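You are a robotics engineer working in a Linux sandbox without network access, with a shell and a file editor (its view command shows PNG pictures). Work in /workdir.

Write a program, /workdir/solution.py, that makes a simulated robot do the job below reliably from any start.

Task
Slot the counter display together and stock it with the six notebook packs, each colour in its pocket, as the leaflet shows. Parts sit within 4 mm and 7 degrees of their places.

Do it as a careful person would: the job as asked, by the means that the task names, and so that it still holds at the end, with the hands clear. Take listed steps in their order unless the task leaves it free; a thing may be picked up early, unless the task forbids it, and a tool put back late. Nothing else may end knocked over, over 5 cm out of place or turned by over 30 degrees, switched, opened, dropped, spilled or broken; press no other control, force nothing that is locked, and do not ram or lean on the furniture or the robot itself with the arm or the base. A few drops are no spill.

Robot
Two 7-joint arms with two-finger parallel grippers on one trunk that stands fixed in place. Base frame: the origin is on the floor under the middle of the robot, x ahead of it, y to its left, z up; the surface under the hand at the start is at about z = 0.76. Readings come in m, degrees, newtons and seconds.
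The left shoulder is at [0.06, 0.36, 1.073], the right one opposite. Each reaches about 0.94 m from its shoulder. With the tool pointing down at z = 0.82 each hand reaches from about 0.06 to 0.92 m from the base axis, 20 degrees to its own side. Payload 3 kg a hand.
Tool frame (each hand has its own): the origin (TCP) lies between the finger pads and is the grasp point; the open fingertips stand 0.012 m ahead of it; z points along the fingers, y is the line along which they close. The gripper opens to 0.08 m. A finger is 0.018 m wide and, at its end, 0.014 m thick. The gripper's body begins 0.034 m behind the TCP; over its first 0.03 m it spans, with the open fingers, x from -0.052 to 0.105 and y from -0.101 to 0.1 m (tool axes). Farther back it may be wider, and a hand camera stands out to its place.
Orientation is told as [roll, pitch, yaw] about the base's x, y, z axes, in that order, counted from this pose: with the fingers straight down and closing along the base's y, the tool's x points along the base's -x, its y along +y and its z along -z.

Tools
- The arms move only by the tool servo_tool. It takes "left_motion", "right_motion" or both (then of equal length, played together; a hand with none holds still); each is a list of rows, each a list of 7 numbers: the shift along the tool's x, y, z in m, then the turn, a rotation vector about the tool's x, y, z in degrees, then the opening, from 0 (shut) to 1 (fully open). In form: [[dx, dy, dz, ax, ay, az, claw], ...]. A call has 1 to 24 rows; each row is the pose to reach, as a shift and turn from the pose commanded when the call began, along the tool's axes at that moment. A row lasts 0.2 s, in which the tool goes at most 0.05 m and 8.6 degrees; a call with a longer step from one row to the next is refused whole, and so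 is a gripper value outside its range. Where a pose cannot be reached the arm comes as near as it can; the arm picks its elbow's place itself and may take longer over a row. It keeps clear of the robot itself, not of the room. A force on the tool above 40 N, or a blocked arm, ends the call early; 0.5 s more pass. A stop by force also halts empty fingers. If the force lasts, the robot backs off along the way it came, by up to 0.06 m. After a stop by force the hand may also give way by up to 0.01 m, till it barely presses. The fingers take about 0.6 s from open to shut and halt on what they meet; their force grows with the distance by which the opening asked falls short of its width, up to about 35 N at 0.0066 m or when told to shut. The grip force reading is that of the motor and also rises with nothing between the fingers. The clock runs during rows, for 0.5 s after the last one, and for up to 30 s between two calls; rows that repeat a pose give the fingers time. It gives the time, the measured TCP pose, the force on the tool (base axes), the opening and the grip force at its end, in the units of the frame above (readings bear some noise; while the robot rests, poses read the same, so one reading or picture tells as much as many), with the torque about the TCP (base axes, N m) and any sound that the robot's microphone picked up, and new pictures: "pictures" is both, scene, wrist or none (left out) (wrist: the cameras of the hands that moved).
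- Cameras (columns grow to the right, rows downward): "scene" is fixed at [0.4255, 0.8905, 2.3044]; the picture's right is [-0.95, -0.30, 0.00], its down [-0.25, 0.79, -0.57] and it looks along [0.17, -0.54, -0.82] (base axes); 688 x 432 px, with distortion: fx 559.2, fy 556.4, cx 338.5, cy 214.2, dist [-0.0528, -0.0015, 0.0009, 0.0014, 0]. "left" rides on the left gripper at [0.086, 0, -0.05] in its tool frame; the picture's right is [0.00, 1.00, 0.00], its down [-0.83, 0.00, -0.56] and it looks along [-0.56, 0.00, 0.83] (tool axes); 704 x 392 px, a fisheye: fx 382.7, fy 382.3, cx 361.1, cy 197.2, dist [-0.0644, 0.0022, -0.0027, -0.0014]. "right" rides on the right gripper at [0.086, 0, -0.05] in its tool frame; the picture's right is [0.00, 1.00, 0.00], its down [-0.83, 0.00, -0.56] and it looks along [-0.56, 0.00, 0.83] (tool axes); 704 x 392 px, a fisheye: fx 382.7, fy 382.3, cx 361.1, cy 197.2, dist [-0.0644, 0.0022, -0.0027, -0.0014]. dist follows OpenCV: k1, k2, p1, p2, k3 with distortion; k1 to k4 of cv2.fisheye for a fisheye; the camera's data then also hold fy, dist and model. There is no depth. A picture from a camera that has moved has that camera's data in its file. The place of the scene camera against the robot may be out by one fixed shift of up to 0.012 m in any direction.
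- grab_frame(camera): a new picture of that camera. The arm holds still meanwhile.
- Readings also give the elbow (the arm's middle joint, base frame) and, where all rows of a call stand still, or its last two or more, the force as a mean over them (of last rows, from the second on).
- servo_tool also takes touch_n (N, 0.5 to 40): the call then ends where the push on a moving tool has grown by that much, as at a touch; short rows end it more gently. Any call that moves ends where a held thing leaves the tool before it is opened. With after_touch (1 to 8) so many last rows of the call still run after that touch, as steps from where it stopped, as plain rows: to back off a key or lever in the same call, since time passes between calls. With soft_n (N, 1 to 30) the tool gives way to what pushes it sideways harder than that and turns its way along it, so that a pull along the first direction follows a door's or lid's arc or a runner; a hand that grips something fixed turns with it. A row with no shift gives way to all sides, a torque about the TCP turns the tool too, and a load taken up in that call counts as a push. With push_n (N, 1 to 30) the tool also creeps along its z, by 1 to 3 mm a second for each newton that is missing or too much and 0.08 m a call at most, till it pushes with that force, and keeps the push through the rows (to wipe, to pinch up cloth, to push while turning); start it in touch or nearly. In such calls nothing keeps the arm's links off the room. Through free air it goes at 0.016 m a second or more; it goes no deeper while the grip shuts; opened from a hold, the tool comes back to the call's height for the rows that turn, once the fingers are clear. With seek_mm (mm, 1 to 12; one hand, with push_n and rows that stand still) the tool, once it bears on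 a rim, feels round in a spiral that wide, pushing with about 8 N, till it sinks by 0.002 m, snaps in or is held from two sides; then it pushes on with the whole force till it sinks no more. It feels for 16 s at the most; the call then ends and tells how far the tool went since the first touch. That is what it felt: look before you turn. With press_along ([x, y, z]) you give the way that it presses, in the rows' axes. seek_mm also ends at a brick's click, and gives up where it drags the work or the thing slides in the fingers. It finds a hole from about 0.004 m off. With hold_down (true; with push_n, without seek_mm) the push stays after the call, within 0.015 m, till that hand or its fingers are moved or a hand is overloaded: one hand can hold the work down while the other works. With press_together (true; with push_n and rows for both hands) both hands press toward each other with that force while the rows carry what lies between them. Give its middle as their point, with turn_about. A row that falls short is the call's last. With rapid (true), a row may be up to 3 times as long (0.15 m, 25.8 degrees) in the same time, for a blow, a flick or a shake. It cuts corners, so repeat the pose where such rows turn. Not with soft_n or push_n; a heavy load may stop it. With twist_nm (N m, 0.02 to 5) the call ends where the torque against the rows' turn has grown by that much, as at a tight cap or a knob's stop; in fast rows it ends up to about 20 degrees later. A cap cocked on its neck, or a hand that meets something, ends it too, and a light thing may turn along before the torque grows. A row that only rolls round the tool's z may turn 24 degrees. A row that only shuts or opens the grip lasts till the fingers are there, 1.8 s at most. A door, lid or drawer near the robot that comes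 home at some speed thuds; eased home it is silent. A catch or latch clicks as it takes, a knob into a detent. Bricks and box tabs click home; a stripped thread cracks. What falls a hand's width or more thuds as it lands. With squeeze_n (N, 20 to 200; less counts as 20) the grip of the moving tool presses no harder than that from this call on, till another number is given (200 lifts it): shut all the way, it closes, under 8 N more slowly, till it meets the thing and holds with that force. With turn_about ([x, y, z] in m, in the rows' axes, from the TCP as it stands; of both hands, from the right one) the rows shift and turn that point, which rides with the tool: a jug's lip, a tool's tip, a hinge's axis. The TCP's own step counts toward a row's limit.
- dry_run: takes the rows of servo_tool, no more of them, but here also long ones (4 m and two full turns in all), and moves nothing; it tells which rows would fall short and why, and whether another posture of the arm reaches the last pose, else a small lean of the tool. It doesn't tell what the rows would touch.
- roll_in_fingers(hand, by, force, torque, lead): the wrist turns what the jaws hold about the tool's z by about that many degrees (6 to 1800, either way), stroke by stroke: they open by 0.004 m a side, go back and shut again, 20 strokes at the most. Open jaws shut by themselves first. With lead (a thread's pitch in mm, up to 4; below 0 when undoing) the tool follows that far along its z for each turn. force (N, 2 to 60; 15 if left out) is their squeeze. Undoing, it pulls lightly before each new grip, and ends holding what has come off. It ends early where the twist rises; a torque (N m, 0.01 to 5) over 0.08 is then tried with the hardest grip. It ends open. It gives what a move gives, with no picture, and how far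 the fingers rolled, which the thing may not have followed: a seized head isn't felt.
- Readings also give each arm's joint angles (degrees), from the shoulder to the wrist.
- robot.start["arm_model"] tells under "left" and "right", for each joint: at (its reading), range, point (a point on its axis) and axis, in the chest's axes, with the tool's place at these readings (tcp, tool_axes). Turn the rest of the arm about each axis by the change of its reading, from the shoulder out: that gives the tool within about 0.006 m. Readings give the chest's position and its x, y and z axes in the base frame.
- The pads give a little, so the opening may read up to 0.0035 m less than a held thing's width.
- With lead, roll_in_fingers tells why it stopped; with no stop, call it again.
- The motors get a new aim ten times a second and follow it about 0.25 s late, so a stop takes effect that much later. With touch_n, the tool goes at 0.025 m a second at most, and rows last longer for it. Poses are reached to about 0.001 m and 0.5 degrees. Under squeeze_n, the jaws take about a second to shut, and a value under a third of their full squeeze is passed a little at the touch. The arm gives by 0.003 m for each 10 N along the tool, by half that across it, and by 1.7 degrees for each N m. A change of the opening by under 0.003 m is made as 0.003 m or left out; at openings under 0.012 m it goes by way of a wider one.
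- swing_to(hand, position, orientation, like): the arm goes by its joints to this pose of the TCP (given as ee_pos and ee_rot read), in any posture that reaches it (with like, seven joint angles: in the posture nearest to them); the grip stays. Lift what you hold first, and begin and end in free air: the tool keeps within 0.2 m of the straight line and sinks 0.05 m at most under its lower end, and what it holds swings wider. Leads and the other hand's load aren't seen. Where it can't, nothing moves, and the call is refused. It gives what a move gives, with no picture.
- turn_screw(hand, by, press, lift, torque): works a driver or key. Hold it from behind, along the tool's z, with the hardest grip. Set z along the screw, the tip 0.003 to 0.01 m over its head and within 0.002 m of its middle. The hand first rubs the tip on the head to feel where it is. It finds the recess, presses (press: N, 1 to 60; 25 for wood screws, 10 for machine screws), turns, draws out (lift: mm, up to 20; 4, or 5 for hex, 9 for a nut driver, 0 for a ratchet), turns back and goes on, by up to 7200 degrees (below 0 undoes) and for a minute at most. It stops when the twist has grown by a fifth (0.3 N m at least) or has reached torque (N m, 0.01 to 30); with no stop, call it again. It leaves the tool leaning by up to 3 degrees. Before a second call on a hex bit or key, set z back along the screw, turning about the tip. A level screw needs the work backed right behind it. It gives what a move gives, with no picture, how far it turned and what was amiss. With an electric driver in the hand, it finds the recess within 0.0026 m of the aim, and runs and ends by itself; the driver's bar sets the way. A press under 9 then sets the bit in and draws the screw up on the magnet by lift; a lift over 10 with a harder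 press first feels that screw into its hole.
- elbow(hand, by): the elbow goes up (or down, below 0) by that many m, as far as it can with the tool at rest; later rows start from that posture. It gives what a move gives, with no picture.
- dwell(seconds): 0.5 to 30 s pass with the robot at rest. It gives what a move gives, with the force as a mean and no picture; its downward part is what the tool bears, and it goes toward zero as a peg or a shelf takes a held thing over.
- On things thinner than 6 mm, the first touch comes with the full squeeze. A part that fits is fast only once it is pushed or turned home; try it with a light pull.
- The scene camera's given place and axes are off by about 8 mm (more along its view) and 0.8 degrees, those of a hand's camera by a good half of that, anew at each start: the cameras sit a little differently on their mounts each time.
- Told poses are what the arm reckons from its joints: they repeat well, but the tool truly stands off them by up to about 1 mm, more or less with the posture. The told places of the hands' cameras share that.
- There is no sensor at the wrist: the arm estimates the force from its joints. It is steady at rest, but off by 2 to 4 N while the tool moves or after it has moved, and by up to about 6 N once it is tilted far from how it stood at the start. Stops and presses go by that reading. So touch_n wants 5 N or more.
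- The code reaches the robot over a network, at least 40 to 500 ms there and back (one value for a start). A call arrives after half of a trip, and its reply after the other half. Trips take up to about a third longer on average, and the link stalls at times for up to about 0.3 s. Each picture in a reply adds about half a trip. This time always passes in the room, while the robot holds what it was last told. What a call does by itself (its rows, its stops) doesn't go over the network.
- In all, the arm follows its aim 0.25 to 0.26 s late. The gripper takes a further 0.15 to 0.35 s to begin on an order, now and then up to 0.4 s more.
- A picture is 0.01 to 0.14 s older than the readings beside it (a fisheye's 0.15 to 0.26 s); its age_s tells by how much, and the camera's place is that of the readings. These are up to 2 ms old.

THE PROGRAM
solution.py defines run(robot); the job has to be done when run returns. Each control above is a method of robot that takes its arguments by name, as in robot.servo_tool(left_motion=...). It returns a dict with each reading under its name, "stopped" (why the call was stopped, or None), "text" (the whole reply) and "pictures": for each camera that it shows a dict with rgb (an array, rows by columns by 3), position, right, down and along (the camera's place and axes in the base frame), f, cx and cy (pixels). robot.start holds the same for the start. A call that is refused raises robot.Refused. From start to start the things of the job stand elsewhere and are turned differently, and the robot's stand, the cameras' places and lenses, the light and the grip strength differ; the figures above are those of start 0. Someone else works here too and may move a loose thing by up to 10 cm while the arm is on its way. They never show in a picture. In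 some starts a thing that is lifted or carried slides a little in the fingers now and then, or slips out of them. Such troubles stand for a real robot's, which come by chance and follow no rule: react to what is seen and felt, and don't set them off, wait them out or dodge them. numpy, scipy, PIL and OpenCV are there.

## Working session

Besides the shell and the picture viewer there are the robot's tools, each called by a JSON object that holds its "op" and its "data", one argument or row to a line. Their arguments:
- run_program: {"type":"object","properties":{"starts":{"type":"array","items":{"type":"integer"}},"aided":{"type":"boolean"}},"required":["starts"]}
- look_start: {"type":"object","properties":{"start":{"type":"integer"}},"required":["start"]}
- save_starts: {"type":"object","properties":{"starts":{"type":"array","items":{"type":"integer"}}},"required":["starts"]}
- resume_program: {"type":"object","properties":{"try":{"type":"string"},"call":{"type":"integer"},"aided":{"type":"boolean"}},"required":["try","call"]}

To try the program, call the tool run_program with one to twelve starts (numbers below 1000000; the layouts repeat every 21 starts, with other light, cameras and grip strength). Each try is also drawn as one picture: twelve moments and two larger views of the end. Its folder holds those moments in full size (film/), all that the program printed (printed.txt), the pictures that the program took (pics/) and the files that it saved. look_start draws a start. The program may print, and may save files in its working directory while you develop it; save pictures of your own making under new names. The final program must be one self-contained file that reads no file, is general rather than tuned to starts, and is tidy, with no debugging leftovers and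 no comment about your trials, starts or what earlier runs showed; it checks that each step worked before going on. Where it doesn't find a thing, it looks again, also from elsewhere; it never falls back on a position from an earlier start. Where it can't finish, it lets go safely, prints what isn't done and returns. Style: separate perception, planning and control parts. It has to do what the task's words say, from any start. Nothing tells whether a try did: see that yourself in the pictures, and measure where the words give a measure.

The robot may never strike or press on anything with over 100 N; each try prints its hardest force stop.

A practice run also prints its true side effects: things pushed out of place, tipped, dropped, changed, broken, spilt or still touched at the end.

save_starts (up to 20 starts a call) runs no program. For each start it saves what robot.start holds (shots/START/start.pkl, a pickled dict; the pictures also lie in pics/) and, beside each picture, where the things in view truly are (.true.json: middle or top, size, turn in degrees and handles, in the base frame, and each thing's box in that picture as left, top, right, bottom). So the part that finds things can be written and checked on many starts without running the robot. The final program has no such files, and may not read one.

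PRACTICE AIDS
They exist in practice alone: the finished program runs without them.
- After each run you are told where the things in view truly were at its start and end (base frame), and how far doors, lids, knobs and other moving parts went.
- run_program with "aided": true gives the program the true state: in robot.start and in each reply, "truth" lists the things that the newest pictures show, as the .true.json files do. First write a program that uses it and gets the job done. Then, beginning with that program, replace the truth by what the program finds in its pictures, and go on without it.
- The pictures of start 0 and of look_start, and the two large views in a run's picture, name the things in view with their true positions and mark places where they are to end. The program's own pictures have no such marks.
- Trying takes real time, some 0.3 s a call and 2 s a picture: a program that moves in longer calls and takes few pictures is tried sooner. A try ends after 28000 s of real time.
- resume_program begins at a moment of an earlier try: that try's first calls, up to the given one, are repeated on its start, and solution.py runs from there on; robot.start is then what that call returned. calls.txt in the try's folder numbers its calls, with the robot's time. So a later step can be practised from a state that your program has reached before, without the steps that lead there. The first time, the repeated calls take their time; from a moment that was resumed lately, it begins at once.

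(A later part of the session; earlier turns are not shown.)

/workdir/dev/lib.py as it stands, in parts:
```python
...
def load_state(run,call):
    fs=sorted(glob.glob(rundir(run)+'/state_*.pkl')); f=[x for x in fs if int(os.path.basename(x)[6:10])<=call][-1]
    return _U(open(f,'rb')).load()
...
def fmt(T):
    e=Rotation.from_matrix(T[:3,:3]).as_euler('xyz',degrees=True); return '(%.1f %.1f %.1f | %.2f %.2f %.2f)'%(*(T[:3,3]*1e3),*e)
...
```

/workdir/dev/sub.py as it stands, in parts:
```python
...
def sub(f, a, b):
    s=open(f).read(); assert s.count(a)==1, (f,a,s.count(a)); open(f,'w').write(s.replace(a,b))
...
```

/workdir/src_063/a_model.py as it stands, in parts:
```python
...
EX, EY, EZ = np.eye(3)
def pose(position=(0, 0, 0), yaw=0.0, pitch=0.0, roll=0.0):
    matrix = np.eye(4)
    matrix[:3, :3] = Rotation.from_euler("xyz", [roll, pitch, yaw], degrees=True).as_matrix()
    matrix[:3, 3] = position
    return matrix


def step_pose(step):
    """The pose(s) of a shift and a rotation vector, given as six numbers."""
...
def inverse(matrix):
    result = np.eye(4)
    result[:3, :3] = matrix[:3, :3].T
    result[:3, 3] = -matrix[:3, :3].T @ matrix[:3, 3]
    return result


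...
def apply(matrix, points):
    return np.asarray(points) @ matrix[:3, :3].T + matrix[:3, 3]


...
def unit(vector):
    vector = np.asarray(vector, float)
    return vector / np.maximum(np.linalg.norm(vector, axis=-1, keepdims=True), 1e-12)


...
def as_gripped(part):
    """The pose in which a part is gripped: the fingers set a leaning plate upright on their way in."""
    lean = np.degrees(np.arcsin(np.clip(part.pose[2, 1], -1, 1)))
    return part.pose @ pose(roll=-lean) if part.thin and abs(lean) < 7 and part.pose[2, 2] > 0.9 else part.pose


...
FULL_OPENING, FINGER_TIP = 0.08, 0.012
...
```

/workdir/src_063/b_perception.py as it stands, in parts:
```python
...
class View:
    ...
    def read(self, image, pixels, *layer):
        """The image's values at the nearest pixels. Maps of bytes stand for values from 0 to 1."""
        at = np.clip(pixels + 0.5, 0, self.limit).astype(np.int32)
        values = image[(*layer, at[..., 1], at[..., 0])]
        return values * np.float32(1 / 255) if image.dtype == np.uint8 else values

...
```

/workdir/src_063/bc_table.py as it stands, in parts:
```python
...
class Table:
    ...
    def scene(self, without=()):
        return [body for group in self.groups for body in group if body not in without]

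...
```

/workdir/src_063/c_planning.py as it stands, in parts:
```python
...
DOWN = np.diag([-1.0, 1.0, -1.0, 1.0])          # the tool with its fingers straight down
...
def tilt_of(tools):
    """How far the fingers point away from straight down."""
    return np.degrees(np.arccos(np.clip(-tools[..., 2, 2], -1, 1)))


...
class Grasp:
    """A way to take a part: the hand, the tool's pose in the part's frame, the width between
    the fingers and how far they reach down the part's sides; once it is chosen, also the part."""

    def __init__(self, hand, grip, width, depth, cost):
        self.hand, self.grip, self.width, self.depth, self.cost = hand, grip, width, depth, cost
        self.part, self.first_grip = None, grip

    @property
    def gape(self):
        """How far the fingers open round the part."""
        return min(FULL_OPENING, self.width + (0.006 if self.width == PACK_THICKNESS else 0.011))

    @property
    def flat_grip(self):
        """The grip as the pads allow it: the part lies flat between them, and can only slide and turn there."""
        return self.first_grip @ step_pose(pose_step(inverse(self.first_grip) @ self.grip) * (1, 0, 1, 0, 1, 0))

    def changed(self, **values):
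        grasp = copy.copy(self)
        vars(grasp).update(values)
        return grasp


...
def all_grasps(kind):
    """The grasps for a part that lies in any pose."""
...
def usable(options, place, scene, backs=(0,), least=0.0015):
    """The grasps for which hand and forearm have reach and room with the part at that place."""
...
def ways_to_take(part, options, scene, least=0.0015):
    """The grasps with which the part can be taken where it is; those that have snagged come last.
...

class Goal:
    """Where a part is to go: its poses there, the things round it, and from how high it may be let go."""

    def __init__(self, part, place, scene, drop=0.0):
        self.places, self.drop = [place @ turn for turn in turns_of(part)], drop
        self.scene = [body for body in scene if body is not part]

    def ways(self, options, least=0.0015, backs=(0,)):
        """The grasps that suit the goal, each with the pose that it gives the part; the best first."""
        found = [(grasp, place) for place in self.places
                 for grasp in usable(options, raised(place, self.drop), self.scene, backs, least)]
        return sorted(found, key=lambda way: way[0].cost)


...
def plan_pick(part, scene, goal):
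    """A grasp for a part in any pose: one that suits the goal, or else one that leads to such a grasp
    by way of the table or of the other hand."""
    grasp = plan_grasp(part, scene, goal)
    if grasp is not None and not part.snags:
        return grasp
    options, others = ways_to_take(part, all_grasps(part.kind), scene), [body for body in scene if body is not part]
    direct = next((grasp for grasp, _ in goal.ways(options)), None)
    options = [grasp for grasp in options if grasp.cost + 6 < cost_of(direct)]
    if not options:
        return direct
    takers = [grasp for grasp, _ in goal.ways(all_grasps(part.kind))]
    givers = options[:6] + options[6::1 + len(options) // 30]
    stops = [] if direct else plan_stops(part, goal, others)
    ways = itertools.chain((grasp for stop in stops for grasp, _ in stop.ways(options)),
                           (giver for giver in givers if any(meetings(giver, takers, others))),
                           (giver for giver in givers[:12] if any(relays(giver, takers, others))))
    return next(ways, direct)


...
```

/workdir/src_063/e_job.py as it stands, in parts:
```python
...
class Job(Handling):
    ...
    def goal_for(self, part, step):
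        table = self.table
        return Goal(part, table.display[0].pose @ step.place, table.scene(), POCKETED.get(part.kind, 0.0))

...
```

```bash
cd /workdir && for r in 042 043 044 045 046 047 048 049 050; do d=$(ls -d runs/${r}_* | head -1); echo "## $d"; sed 's/  */ /g' $d/log.txt | cut -c1-230 | grep -vE "unwind|confirm|way round" | head -14; done; grep -rl "def plan_raise" . --include=*.py | head
```

```text
## runs/042_start13
[ 0 0.0] ===== survey
[ 14 22.0] mounts (0.48 -1.20 -6.56 | -0.59 -0.03 -0.04) (-1.98 -0.23 -1.10 | 0.20 0.08 0.06) plinth (744.5 33.0 760.0 | -0.00 0.00 -90.93)
[ 14 22.0] mounts (0.88 -0.74 -7.26 | -0.49 -0.05 -0.03) (-2.15 -0.21 -1.60 | 0.24 0.09 0.06) plinth (743.9 33.1 760.0 | -0.00 0.00 -90.94)
[ 14 22.0] read -> None 
 plinth (743.9 33.1 760.0 | -0.00 0.00 -90.94) sup 0.94 
 board rack (729.5 391.2 760.0 | -0.00 -0.00 -86.88) sup 0.76 
 pack rack (712.2 -285.7 760.0 | 0.00 -0.00 -81.13) sup 0.78 
 post stand (952.4 -271.8 760.0 | 0.00 0.00 73.52) sup 0.79 
 tall riser (537.0 -161.9 760.0 | 0.00 0.00 139.33) sup 0.90 
 low riser (562.3 47.9 760.0 | -0.00 0.00 84.53) sup 0.88 
 tall riser (470.3 73.7 760.0 | -0.00 -0.00 14.08) sup 0.89 
 low riser (507.6 159.4 760.0 | -0.00 -0.00 19.96) sup 0.84 ['red pack', 'purple pack', 'pink pack', 'blue pack', 'orange pack', 'green pack']
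[ 16 52.1] part red pack True (-0.69 -0.05 0.00 | -0.03 0.00 -0.16) sup 0.87
[ 19 59.5] . servo_tool {'touch_n': 8.0} r [ 0.6455 -0.2305 0.9077] F[2.2, -0.3, 0.9] w0.0356
## runs/043_start13
[ 42 104.2] weight?
[ 42 104.2] TRIAL 3 0.005 0.008 1 -1 (594.5 -372.9 801.8 | 0.00 -3.00 134.82)
[ 42 104.2] Trouble: there is no free way for the right hand
[ 49 117.4] end; cpu 0
## runs/044_start13
[ 42 104.2] weight?
[ 42 104.2] TRIAL 3 0.005 0.008 -1 1 (387.7 -424.4 801.8 | -0.00 -3.00 -45.18)
[ 47 117.5] . servo_tool {'touch_n': 6} STOP row 10 (right hand): touch r [ 0.3883 -0.4245 0.8017] F[2.2, 0.3, 0.1] w0.0796
[ 47 117.5] lower 16.0 left 7.7
[ 48 118.6] . servo_tool {} STOP row 2 (right hand): the force on the tool passed its limit a r [ 0.3887 -0.4238 0.8008] F[1.5, 0.0, 3.5] w0.0796
[ 48 118.6] ang 0 stopped in row 2 (right hand): the force on the tool passed its limit at 40 N (the readings are from after the stop); the commanded pose is now the measured one F [1.6 0.4 2.2] lag [-0.3 -1.1 7.1]
[ 49 119.8] . servo_tool {} STOP row 2 (right hand): the force on the tool passed its limit a r [ 0.3896 -0.4241 0.8007] F[1.7, -1.3, 1.0] w0.0796
[ 49 119.8] ang 3 stopped in row 2 (right hand): the force on the tool passed its limit at 48 N (the readings are from after the stop); the commanded pose is now the measured one F [ 0.6 1.1 -0.3] lag [-2.3 -1.6 7. ]
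[ 50 121.0] . servo_tool {} STOP row 2 (right hand): the force on the tool passed its limit a r [ 0.3888 -0.4232 0.801 ] F[3.2, -1.1, 0.0] w0.0798
[ 50 121.0] ang 6 stopped in row 2 (right hand): the force on the tool passed its limit at 45 N (the readings are from after the stop); the commanded pose is now the measured one F [-0.4 -0.1 -1.3] lag [-2.3 -1.6 7.2]
[ 52 122.5] ang 9 None F [ 2.5 4.9 29.2] lag [-1.8 -0.6 6.4]
[ 53 123.6] ang 12 None F [-2.6 1.1 13.4] lag [-1.6 -0.2 6. ]
[ 54 124.8] ang 16 None F [-1.5 2. 19. ] lag [-1.9 -0.2 5.5]
[ 56 126.2] ang 20 None F [ 0.6 0.1 -2.8] lag [-0.3 0. -0.2]
## runs/045_start13
[ 49 122.3] . servo_tool {'touch_n': 6} STOP row 11 (right hand): touch r [ 0.4912 -0.3981 0.8022] F[2.2, 0.2, 1.5] w0.0
[ 49 122.3] lower 16.0 left 7.5
[ 50 123.9] F [6.571 1.647 8.9 ]
[ 51 125.4] F [8.1279 1.2276 9.2 ]
[ 52 126.9] F [7.138 1.2245 9.5 ]
[ 56 135.0] RESULT shut (-14.11 -0.00 0.25 | -0.00 0.20 0.00) (533.1 -337.0 775.0 | 90.00 -0.00 -44.98)
[ 60 144.5] . servo_tool {'touch_n': 6} STOP row 11 (right hand): touch r [ 0.4458 -0.4243 0.8018] F[3.4, 0.0, -0.6] w0.08
[ 60 144.5] lower 16.0 left 7.3
[ 61 146.1] F [5.1623 1.4833 6.4 ]
[ 62 147.6] F [5.9403 1.8367 5.2 ]
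[ 63 149.1] F [5.3041 2.6147 6.4 ]
[ 66 155.2] RESULT open (-1.68 0.00 -0.33 | -0.00 -0.03 0.00) (532.1 -335.5 775.0 | 90.00 -0.00 -45.01)
[ 69 163.6] . servo_tool {'touch_n': 8.0} r [ 0.4213 -0.4041 0.7826] F[3.3, -0.3, 1.1] w0.08
[ 70 164.8] . servo_tool {'touch_n': 8.0} r [ 0.4209 -0.4042 0.776 ] F[3.8, 1.0, -0.2] w0.08
## runs/046_start13
[ 42 104.2] weight?
[ 42 104.2] TRIAL 3 0.006 0.006 1 1 (464.0 -501.1 801.8 | 0.00 -3.00 134.82)
[ 47 114.8] . servo_tool {'touch_n': 6} STOP row 9 (right hand): the force on the tool passed its limit a r [ 0.4645 -0.5008 0.802 ] F[3.1, -0.6, 0.8] w0.0796
[ 47 114.8] lower 16.0 left 8.4
[ 48 117.0] . servo_tool {} STOP row 6 (right hand): the force on the tool passed its limit a r [ 0.4933 -0.5254 0.7976] F[1.8, 0.7, -0.5] w0.0796
[ 48 117.0] done stopped in row 6 (right hand): the force on the tool passed its limit at 43 N (the readings are from after the stop); the commanded pose is now the measured one F [-0.8 -1.1 -1.3]
[ 53 128.6] SLIP/LOST red pack (543.2 -346.8 775.0 | 90.00 0.00 -45.18)
[ 66 151.1] FOUND red pack 4 (537.8 -358.1 775.0 | 90.00 0.00 -32.22) rel (394.5 -199.7 15.0 | 90.00 -0.00 58.72) sup 0.76
[ 66 151.1] RESULT (537.8 -358.1 775.0 | 90.00 0.00 -32.22)
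[ 66 151.1] TRIAL 3 0.004 0.007 1 1 (496.9 -527.3 801.7 | 0.00 -3.00 147.78)
[ 71 167.9] . servo_tool {'touch_n': 6} STOP row 12 (right hand): touch r [ 0.4971 -0.5269 0.8016] F[2.0, -1.4, -0.4] w0.0796
[ 71 167.9] lower 16.0 left 7.0
[ 72 169.4] done None F [-0.3 -0.1 0.7]
[ 77 181.8] RESULT (534.3 -356.2 775.0 | 90.00 -0.00 -30.95)
## runs/047_start13
[ 42 104.2] weight?
[ 42 104.2] TRIAL 15 0.008 0.005 1 1 (464.3 -501.5 801.3 | 0.00 -15.00 134.82)
[ 47 115.3] . servo_tool {'touch_n': 6} STOP row 11 (right hand): touch r [ 0.4654 -0.5018 0.8011] F[2.2, 0.5, 1.6] w0.0796
[ 47 115.3] lower 16.0 left 7.6
[ 48 117.3] done None F [-0.5 0.5 0.7]
[ 53 129.1] RESULT (542.7 -345.7 775.0 | 90.00 -0.00 -45.00)
[ 53 129.1] EXC Traceback (most recent call last):
 File "solution.py", line 3165, in run
 File "solution.py", line 3010, in run
 File "solution.py", line 3192, in _work
TypeError: 'NoneType' object is not callable
[ 53 129.1] end; cpu 0
## runs/048_start13
[ 42 104.2] step panel red pack
[ 43 109.7] . servo_tool {} l [0.3787 0.5699 1.0598] F[-0.7, -1.8, -0.2] w0.08
[ 44 111.8] . servo_tool {} r [ 0.4416 -0.4211 0.9906] F[3.1, 0.8, 1.4] w0.0796
[ 46 113.7] . servo_tool {} l [0.3803 0.5703 1.0601] F[-0.7, -1.6, -1.0] w0.08
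[ 47 115.4] . swing_to {'hand': 'left', 'position': [0.38, 0.57, 1.06], 'orientation': [0.0, 0.0, 0.0], 'like': [30, -30, 0, 140, 0, 65, 30]} l [0.3798 0.5703 1.0599] F[0.1, 0.0, 0.8] w0.08
[ 48 117.6] . servo_tool {} r [ 0.3797 -0.5705 1.0596] F[3.2, 1.8, 0.7] w0.0796
[ 49 119.7] . swing_to {'hand': 'right', 'position': [0.38, -0.57, 1.06], 'orientation': [0.0, 0.0, 0.0], 'like': [30, -30, 0, 140, 0, 65, 30]} r [ 0.3803 -0.5706 1.0603] F[1.2, -1.3, 0.9] w0.0796
[ 50 121.7] . servo_tool {'squeeze_n': 200} l [0.3801 0.5699 1.0601] F[-0.7, 0.2, -0.2] w0.0
[ 51 127.1] . servo_tool {} l [ 0.527 -0.2961 1.0593] F[0.4, 0.7, 0.1] w0.0
[ 52 129.2] . servo_tool {} l [ 0.5286 -0.2953 0.8347] F[0.0, 0.4, 1.7] w0.0
[ 53 130.9] . servo_tool {'squeeze_n': 200} r [ 0.38 -0.5703 1.0607] F[1.5, -1.8, 1.3] w0.0
[ 54 136.1] . servo_tool {} r [ 0.4038 -0.4546 1.0226] F[4.1, 1.6, 2.4] w0.0
[ 55 138.1] . servo_tool {} r [ 0.4044 -0.455 0.8302] F[2.1, -0.5, 1.1] w0.0
[ 56 141.1] . servo_tool {'touch_n': 10} l [ 0.5276 -0.2956 0.7852] F[0.4, 0.3, 1.1] w0.0 r [ 0.405 -0.4548 0.7806] F[3.4, -0.4, 0.7] w0.0
## runs/049_start13
[ 43 109.7] . servo_tool {} l [0.3787 0.5699 1.0598] F[-0.7, -1.8, -0.2] w0.08
[ 44 111.8] . servo_tool {} r [ 0.4416 -0.4211 0.9906] F[3.1, 0.8, 1.4] w0.0796
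[ 45 111.8] WAY [[ 0. 0. 0. ]
 [ 0.0226 -0.0226 0.075 ]
 [ 0.0226 -0.0226 0.075 ]
 [ 0.0226 -0.0226 0.063 ]] (542.4 -345.7 810.0 | 135.05 90.00 0.00) [('(520.3 -303.3 784.7 | 165.09 13.49 31.18)', array([ 0.7077, 0.7065, -0. ])), ('(412.3 -447.1 780.1 | -169.40 -40.88 28.99)', array([-0.7077, -0.7065, 0. ]))]
[ 46 113.3] . servo_tool {} l [0.3803 0.5703 1.0601] F[-1.0, -2.0, -0.3] w0.08
[ 47 115.1] . swing_to {'hand': 'left', 'position': [0.38, 0.57, 1.06], 'orientation': [0.0, 0.0, 0.0], 'like': [30, -30, 0, 140, 0, 65, 30]} l [0.3799 0.5699 1.0598] F[-0.5, 0.0, 1.2] w0.08
[ 48 117.3] . servo_tool {} r [ 0.3797 -0.5703 1.0596] F[2.7, 2.0, 0.3] w0.0796
[ 49 119.4] . swing_to {'hand': 'right', 'position': [0.38, -0.57, 1.06], 'orientation': [0.0, 0.0, 0.0], 'like': [30, -30, 0, 140, 0, 65, 30]} r [ 0.38 -0.5702 1.0603] F[1.3, -0.8, -0.6] w0.0796
[ 50 121.3] . servo_tool {'squeeze_n': 200} l [0.3799 0.5697 1.0599] F[-0.4, 0.3, 0.6] w0.0
[ 51 126.7] . servo_tool {} l [ 0.5271 -0.2957 1.0602] F[1.5, 0.0, -0.6] w0.0
[ 52 128.6] . servo_tool {} l [ 0.5285 -0.2958 0.8365] F[-0.4, -1.0, 0.9] w0.0
[ 53 130.4] . servo_tool {'squeeze_n': 200} r [ 0.3799 -0.5702 1.0605] F[2.2, -0.4, 1.4] w0.0
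## runs/050_start13
[ 43 109.7] . servo_tool {} l [0.3787 0.5699 1.0598] F[-0.7, -1.8, -0.2] w0.08
[ 44 111.8] . servo_tool {} r [ 0.4416 -0.4211 0.9906] F[3.1, 0.8, 1.4] w0.0796
[ 46 113.4] . servo_tool {} l [0.3802 0.5703 1.0602] F[-1.3, -1.7, 0.0] w0.08
[ 47 115.1] . swing_to {'hand': 'left', 'position': [0.38, 0.57, 1.06], 'orientation': [0.0, 0.0, 0.0], 'like': [30, -30, 0, 140, 0, 65, 30]} l [0.3799 0.5699 1.0597] F[-0.3, 0.4, 1.1] w0.08
[ 48 117.3] . servo_tool {} r [ 0.3797 -0.5702 1.0596] F[2.7, 2.0, 0.4] w0.0796
[ 49 119.4] . swing_to {'hand': 'right', 'position': [0.38, -0.57, 1.06], 'orientation': [0.0, 0.0, 0.0], 'like': [30, -30, 0, 140, 0, 65, 30]} r [ 0.3803 -0.5704 1.0608] F[0.8, 0.0, -0.5] w0.0796
[ 50 121.3] . servo_tool {'squeeze_n': 200} l [0.3799 0.5697 1.0599] F[0.4, 0.3, 0.4] w0.0
[ 51 127.2] . servo_tool {} l [ 0.5285 -0.2943 1.0603] F[1.1, 0.6, -1.0] w0.0
[ 52 129.9] . servo_tool {} l [ 0.5279 -0.2958 0.8314] F[1.1, 1.0, 1.5] w0.0
[ 53 131.8] . servo_tool {'squeeze_n': 200} r [ 0.3801 -0.5701 1.0604] F[1.5, 0.4, 0.3] w0.0
[ 54 137.0] . servo_tool {} r [ 0.404 -0.4545 1.0216] F[2.6, 0.1, 1.7] w0.0
[ 55 139.2] . servo_tool {} r [ 0.4048 -0.4554 0.8266] F[2.0, -0.3, 1.7] w0.0
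[ 56 142.3] . servo_tool {'touch_n': 10} STOP row 10 (right hand): touch l [ 0.5278 -0.296 0.7813] F[0.5, 0.5, 0.8] w0.0 r [ 0.4048 -0.4545 0.7769] F[3.1, -1.0, 1.7] w0.0
[ 56 142.3] two hands 10 Q [61.6, 66.0, -14.5, 62.1, 39.8, 44.3, -116.6] [38.1, 31.8, -59.2, 156.7, 107.9, 64.9, 31.4] F [0.5 0.5 0.8] [ 3.1 -1. 1.7] miss 0.6 0.9
./src_pinch/c_planning.py
./runs/049_start13/solution.py
./runs/047_start13/solution.py
./runs/050_start13/solution.py
./runs/048_start13/solution.py
./runs/046_start13/solution.py
```

```bash
cd /workdir && python - <<'E'
exec(open('dev/sub.py').read())
sub(C,'''    """A way to take a part: the hand, the tool's pose in the part's frame, the width between
    the fingers and how far they reach down the part's sides; once it is chosen, also the part."""
''','''    """A way to take a part: the hand, the tool's pose in the part's frame, the width between
    the fingers and how far they reach down the part's sides; once it is chosen, also the part.
    Where the part has to be tipped up first, the hook is the open hand under it."""
''')
sub(C,"""        self.part, self.first_grip = None, grip
""","""        self.part, self.hook, self.first_grip = None, None, grip
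""")
sub(C,'''class Goal:
''','''def ways_to_hook(part, scene):
    """A part that lies on its face and juts out over something can be tipped up about its far edge
    on the lower finger, till it lies along the fingers. The grasps that end so."""
    found, place, others = [], as_gripped(part), [body for body in scene if body is not part]
    corners = apply(place, part.shape.corners)
    for grasp in all_grasps(part.kind):
        tool, middle = place @ grasp.grip, apply(inverse(grasp.grip), part.shape.middle)
        if abs(tool[2, 1]) < 0.9 or np.abs(grasp.grip[:3, 2]).max() < 0.999 or grasp.depth != 0.024 or abs(middle[0]) > 0.04:
            continue
        ahead, lower = unit(tool[:3, 2] * (1, 1, 0)), -np.sign(tool[2, 1])
        pivot = pose(corners[np.argmax(corners @ (ahead - EZ))])
        edge = apply(tool, (0, lower * grasp.width / 2, FINGER_TIP - grasp.depth))
        for tilt, under in itertools.product((45, 38), (0.015, 0.01)):
            tipped = pivot @ step_pose([0, 0, 0, *np.cross(EZ, ahead) * (tilt_of(tool) - tilt)]) @ inverse(pivot) @ place
            pad = apply(tipped @ grasp.grip, (0, lower * (FULL_OPENING / 2 - 0.002), FINGER_TIP - under))
            hook = grasp.changed(grip=inverse(place) @ pose(edge - pad) @ tipped @ grasp.grip, width=FULL_OPENING, depth=0.03)
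            if ways_to_take(part, [hook], scene) and usable([grasp.changed(width=FULL_OPENING)], tipped, others):
                found.append(grasp.changed(part=part, hook=hook, tipping=inverse(place) @ tipped,
                                           cost=grasp.cost - 200 * under + 2.5 * len(part.snags)))
                break
    return sorted(found, key=cost_of)


class Goal:
''')
sub(C,"""    options, others = ways_to_take(part, all_grasps(part.kind), scene), [body for body in scene if body is not part]
""","""    options = ways_to_take(part, all_grasps(part.kind), scene) or ways_to_hook(part, scene)
    others = [body for body in scene if body is not part]
""")
E
cat > dev/p3.py <<'E'
exec(open('/workdir/dev/lib.py').read())
import time
for run,call in (('064_start46',673),('038_start44',876)):
    job=load_state(run,call); t=job.table
    part=[g[0] for g in t.loose if g[0].kind=='pack'][0]
    for b in t.scene(): b.__dict__.setdefault('misses',0)
    print(run,fmt(part.pose),part.middle,[(b.name,fmt(b.pose)) for b in t.racks[1]], fmt(t.display[0].pose))
    step=[s for s in job.steps if s.name==part.name][0]
    goal=job.goal_for(part,step)
    t0=time.time(); w=ways_to_hook(part,t.scene()); print(len(w),time.time()-t0)
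    for g in w: print('  ',g.hand,fmt(part.pose@g.hook.grip@DOWN),fmt(part.pose@g.tipping@g.grip@DOWN),round(g.cost,2),len(goal.ways([g])))
    t0=time.time(); g=plan_pick(part,t.scene(),goal); print(g and fmt(g.grip),time.time()-t0)
E
python dev/p3.py; grep -n "def reversible" -A8 src/a_model.py
```

```text
355:    def reversible(self):
356-        """Whether it may go in either way round. A plain board stays the way it came, unless it has fallen."""
357-        plain_board = self.kind in BOARD_HEIGHT and self.kind not in PRINTED
358-        return self.kind == "post" or "riser" in self.kind or plain_board and self.fallen
359-
360-
361-TABLE = Body("table", pose((0, 0, TABLE_Z)), Shape().fill([0.3, -1.5, -0.1], [1.5, 1.5, 0]))
362-
363-Traceback (most recent call last):
  File "/workdir/dev/p3.py", line 5, in <module>
    part=[g[0] for g in t.loose if g[0].kind=='pack'][0]
         ~~~~~~~~~~~~~~~~~~~~~~~~~~~~~~~~~~~~~~~~~~~~^^^
IndexError: list index out of range
```

```bash
cd /workdir && diff -r src src_063 | head -200; ls runs | tail -20
```

```text
diff -r src/c_planning.py src_063/c_planning.py
195,196c195
<     the fingers and how far they reach down the part's sides; once it is chosen, also the part.
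<     Where the part has to be tipped up first, the hook is the open hand under it."""
---
>     the fingers and how far they reach down the part's sides; once it is chosen, also the part."""
200c199
<         self.part, self.hook, self.first_grip = None, None, grip
---
>         self.part, self.first_grip = None, grip
354,376d352
< def ways_to_hook(part, scene):
<     """A part that lies on its face and juts out over something can be tipped up about its far edge
<     on the lower finger, till it lies along the fingers. The grasps that end so."""
<     found, place, others = [], as_gripped(part), [body for body in scene if body is not part]
<     corners = apply(place, part.shape.corners)
<     for grasp in all_grasps(part.kind):
<         tool, middle = place @ grasp.grip, apply(inverse(grasp.grip), part.shape.middle)
<         if abs(tool[2, 1]) < 0.9 or np.abs(grasp.grip[:3, 2]).max() < 0.999 or grasp.depth != 0.024 or abs(middle[0]) > 0.04:
<             continue
<         ahead, lower = unit(tool[:3, 2] * (1, 1, 0)), -np.sign(tool[2, 1])
<         pivot = pose(corners[np.argmax(corners @ (ahead - EZ))])
<         edge = apply(tool, (0, lower * grasp.width / 2, FINGER_TIP - grasp.depth))
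<         for tilt, under in itertools.product((45, 38), (0.015, 0.01)):
<             tipped = pivot @ step_pose([0, 0, 0, *np.cross(EZ, ahead) * (tilt_of(tool) - tilt)]) @ inverse(pivot) @ place
<             pad = apply(tipped @ grasp.grip, (0, lower * (FULL_OPENING / 2 - 0.002), FINGER_TIP - under))
<             hook = grasp.changed(grip=inverse(place) @ pose(edge - pad) @ tipped @ grasp.grip, width=FULL_OPENING, depth=0.03)
<             if ways_to_take(part, [hook], scene) and usable([grasp.changed(width=FULL_OPENING)], tipped, others):
<                 found.append(grasp.changed(part=part, hook=hook, tipping=inverse(place) @ tipped,
<                                            cost=grasp.cost - 200 * under + 2.5 * len(part.snags)))
<                 break
<     return sorted(found, key=cost_of)
< 
< 
409,410c385
<     options = ways_to_take(part, all_grasps(part.kind), scene) or ways_to_hook(part, scene)
<     others = [body for body in scene if body is not part]
---
>     options, others = ways_to_take(part, all_grasps(part.kind), scene), [body for body in scene if body is not part]
051_start40
051_start41
051_start43
052_start13
053_start13
054_start13
055_start13
056_start13
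057_start13
058_start13
059_start13
060_start13
061_start13
062_start2
063_start2
064_start45
064_start46
064_start49
064_start50
064_start51
```

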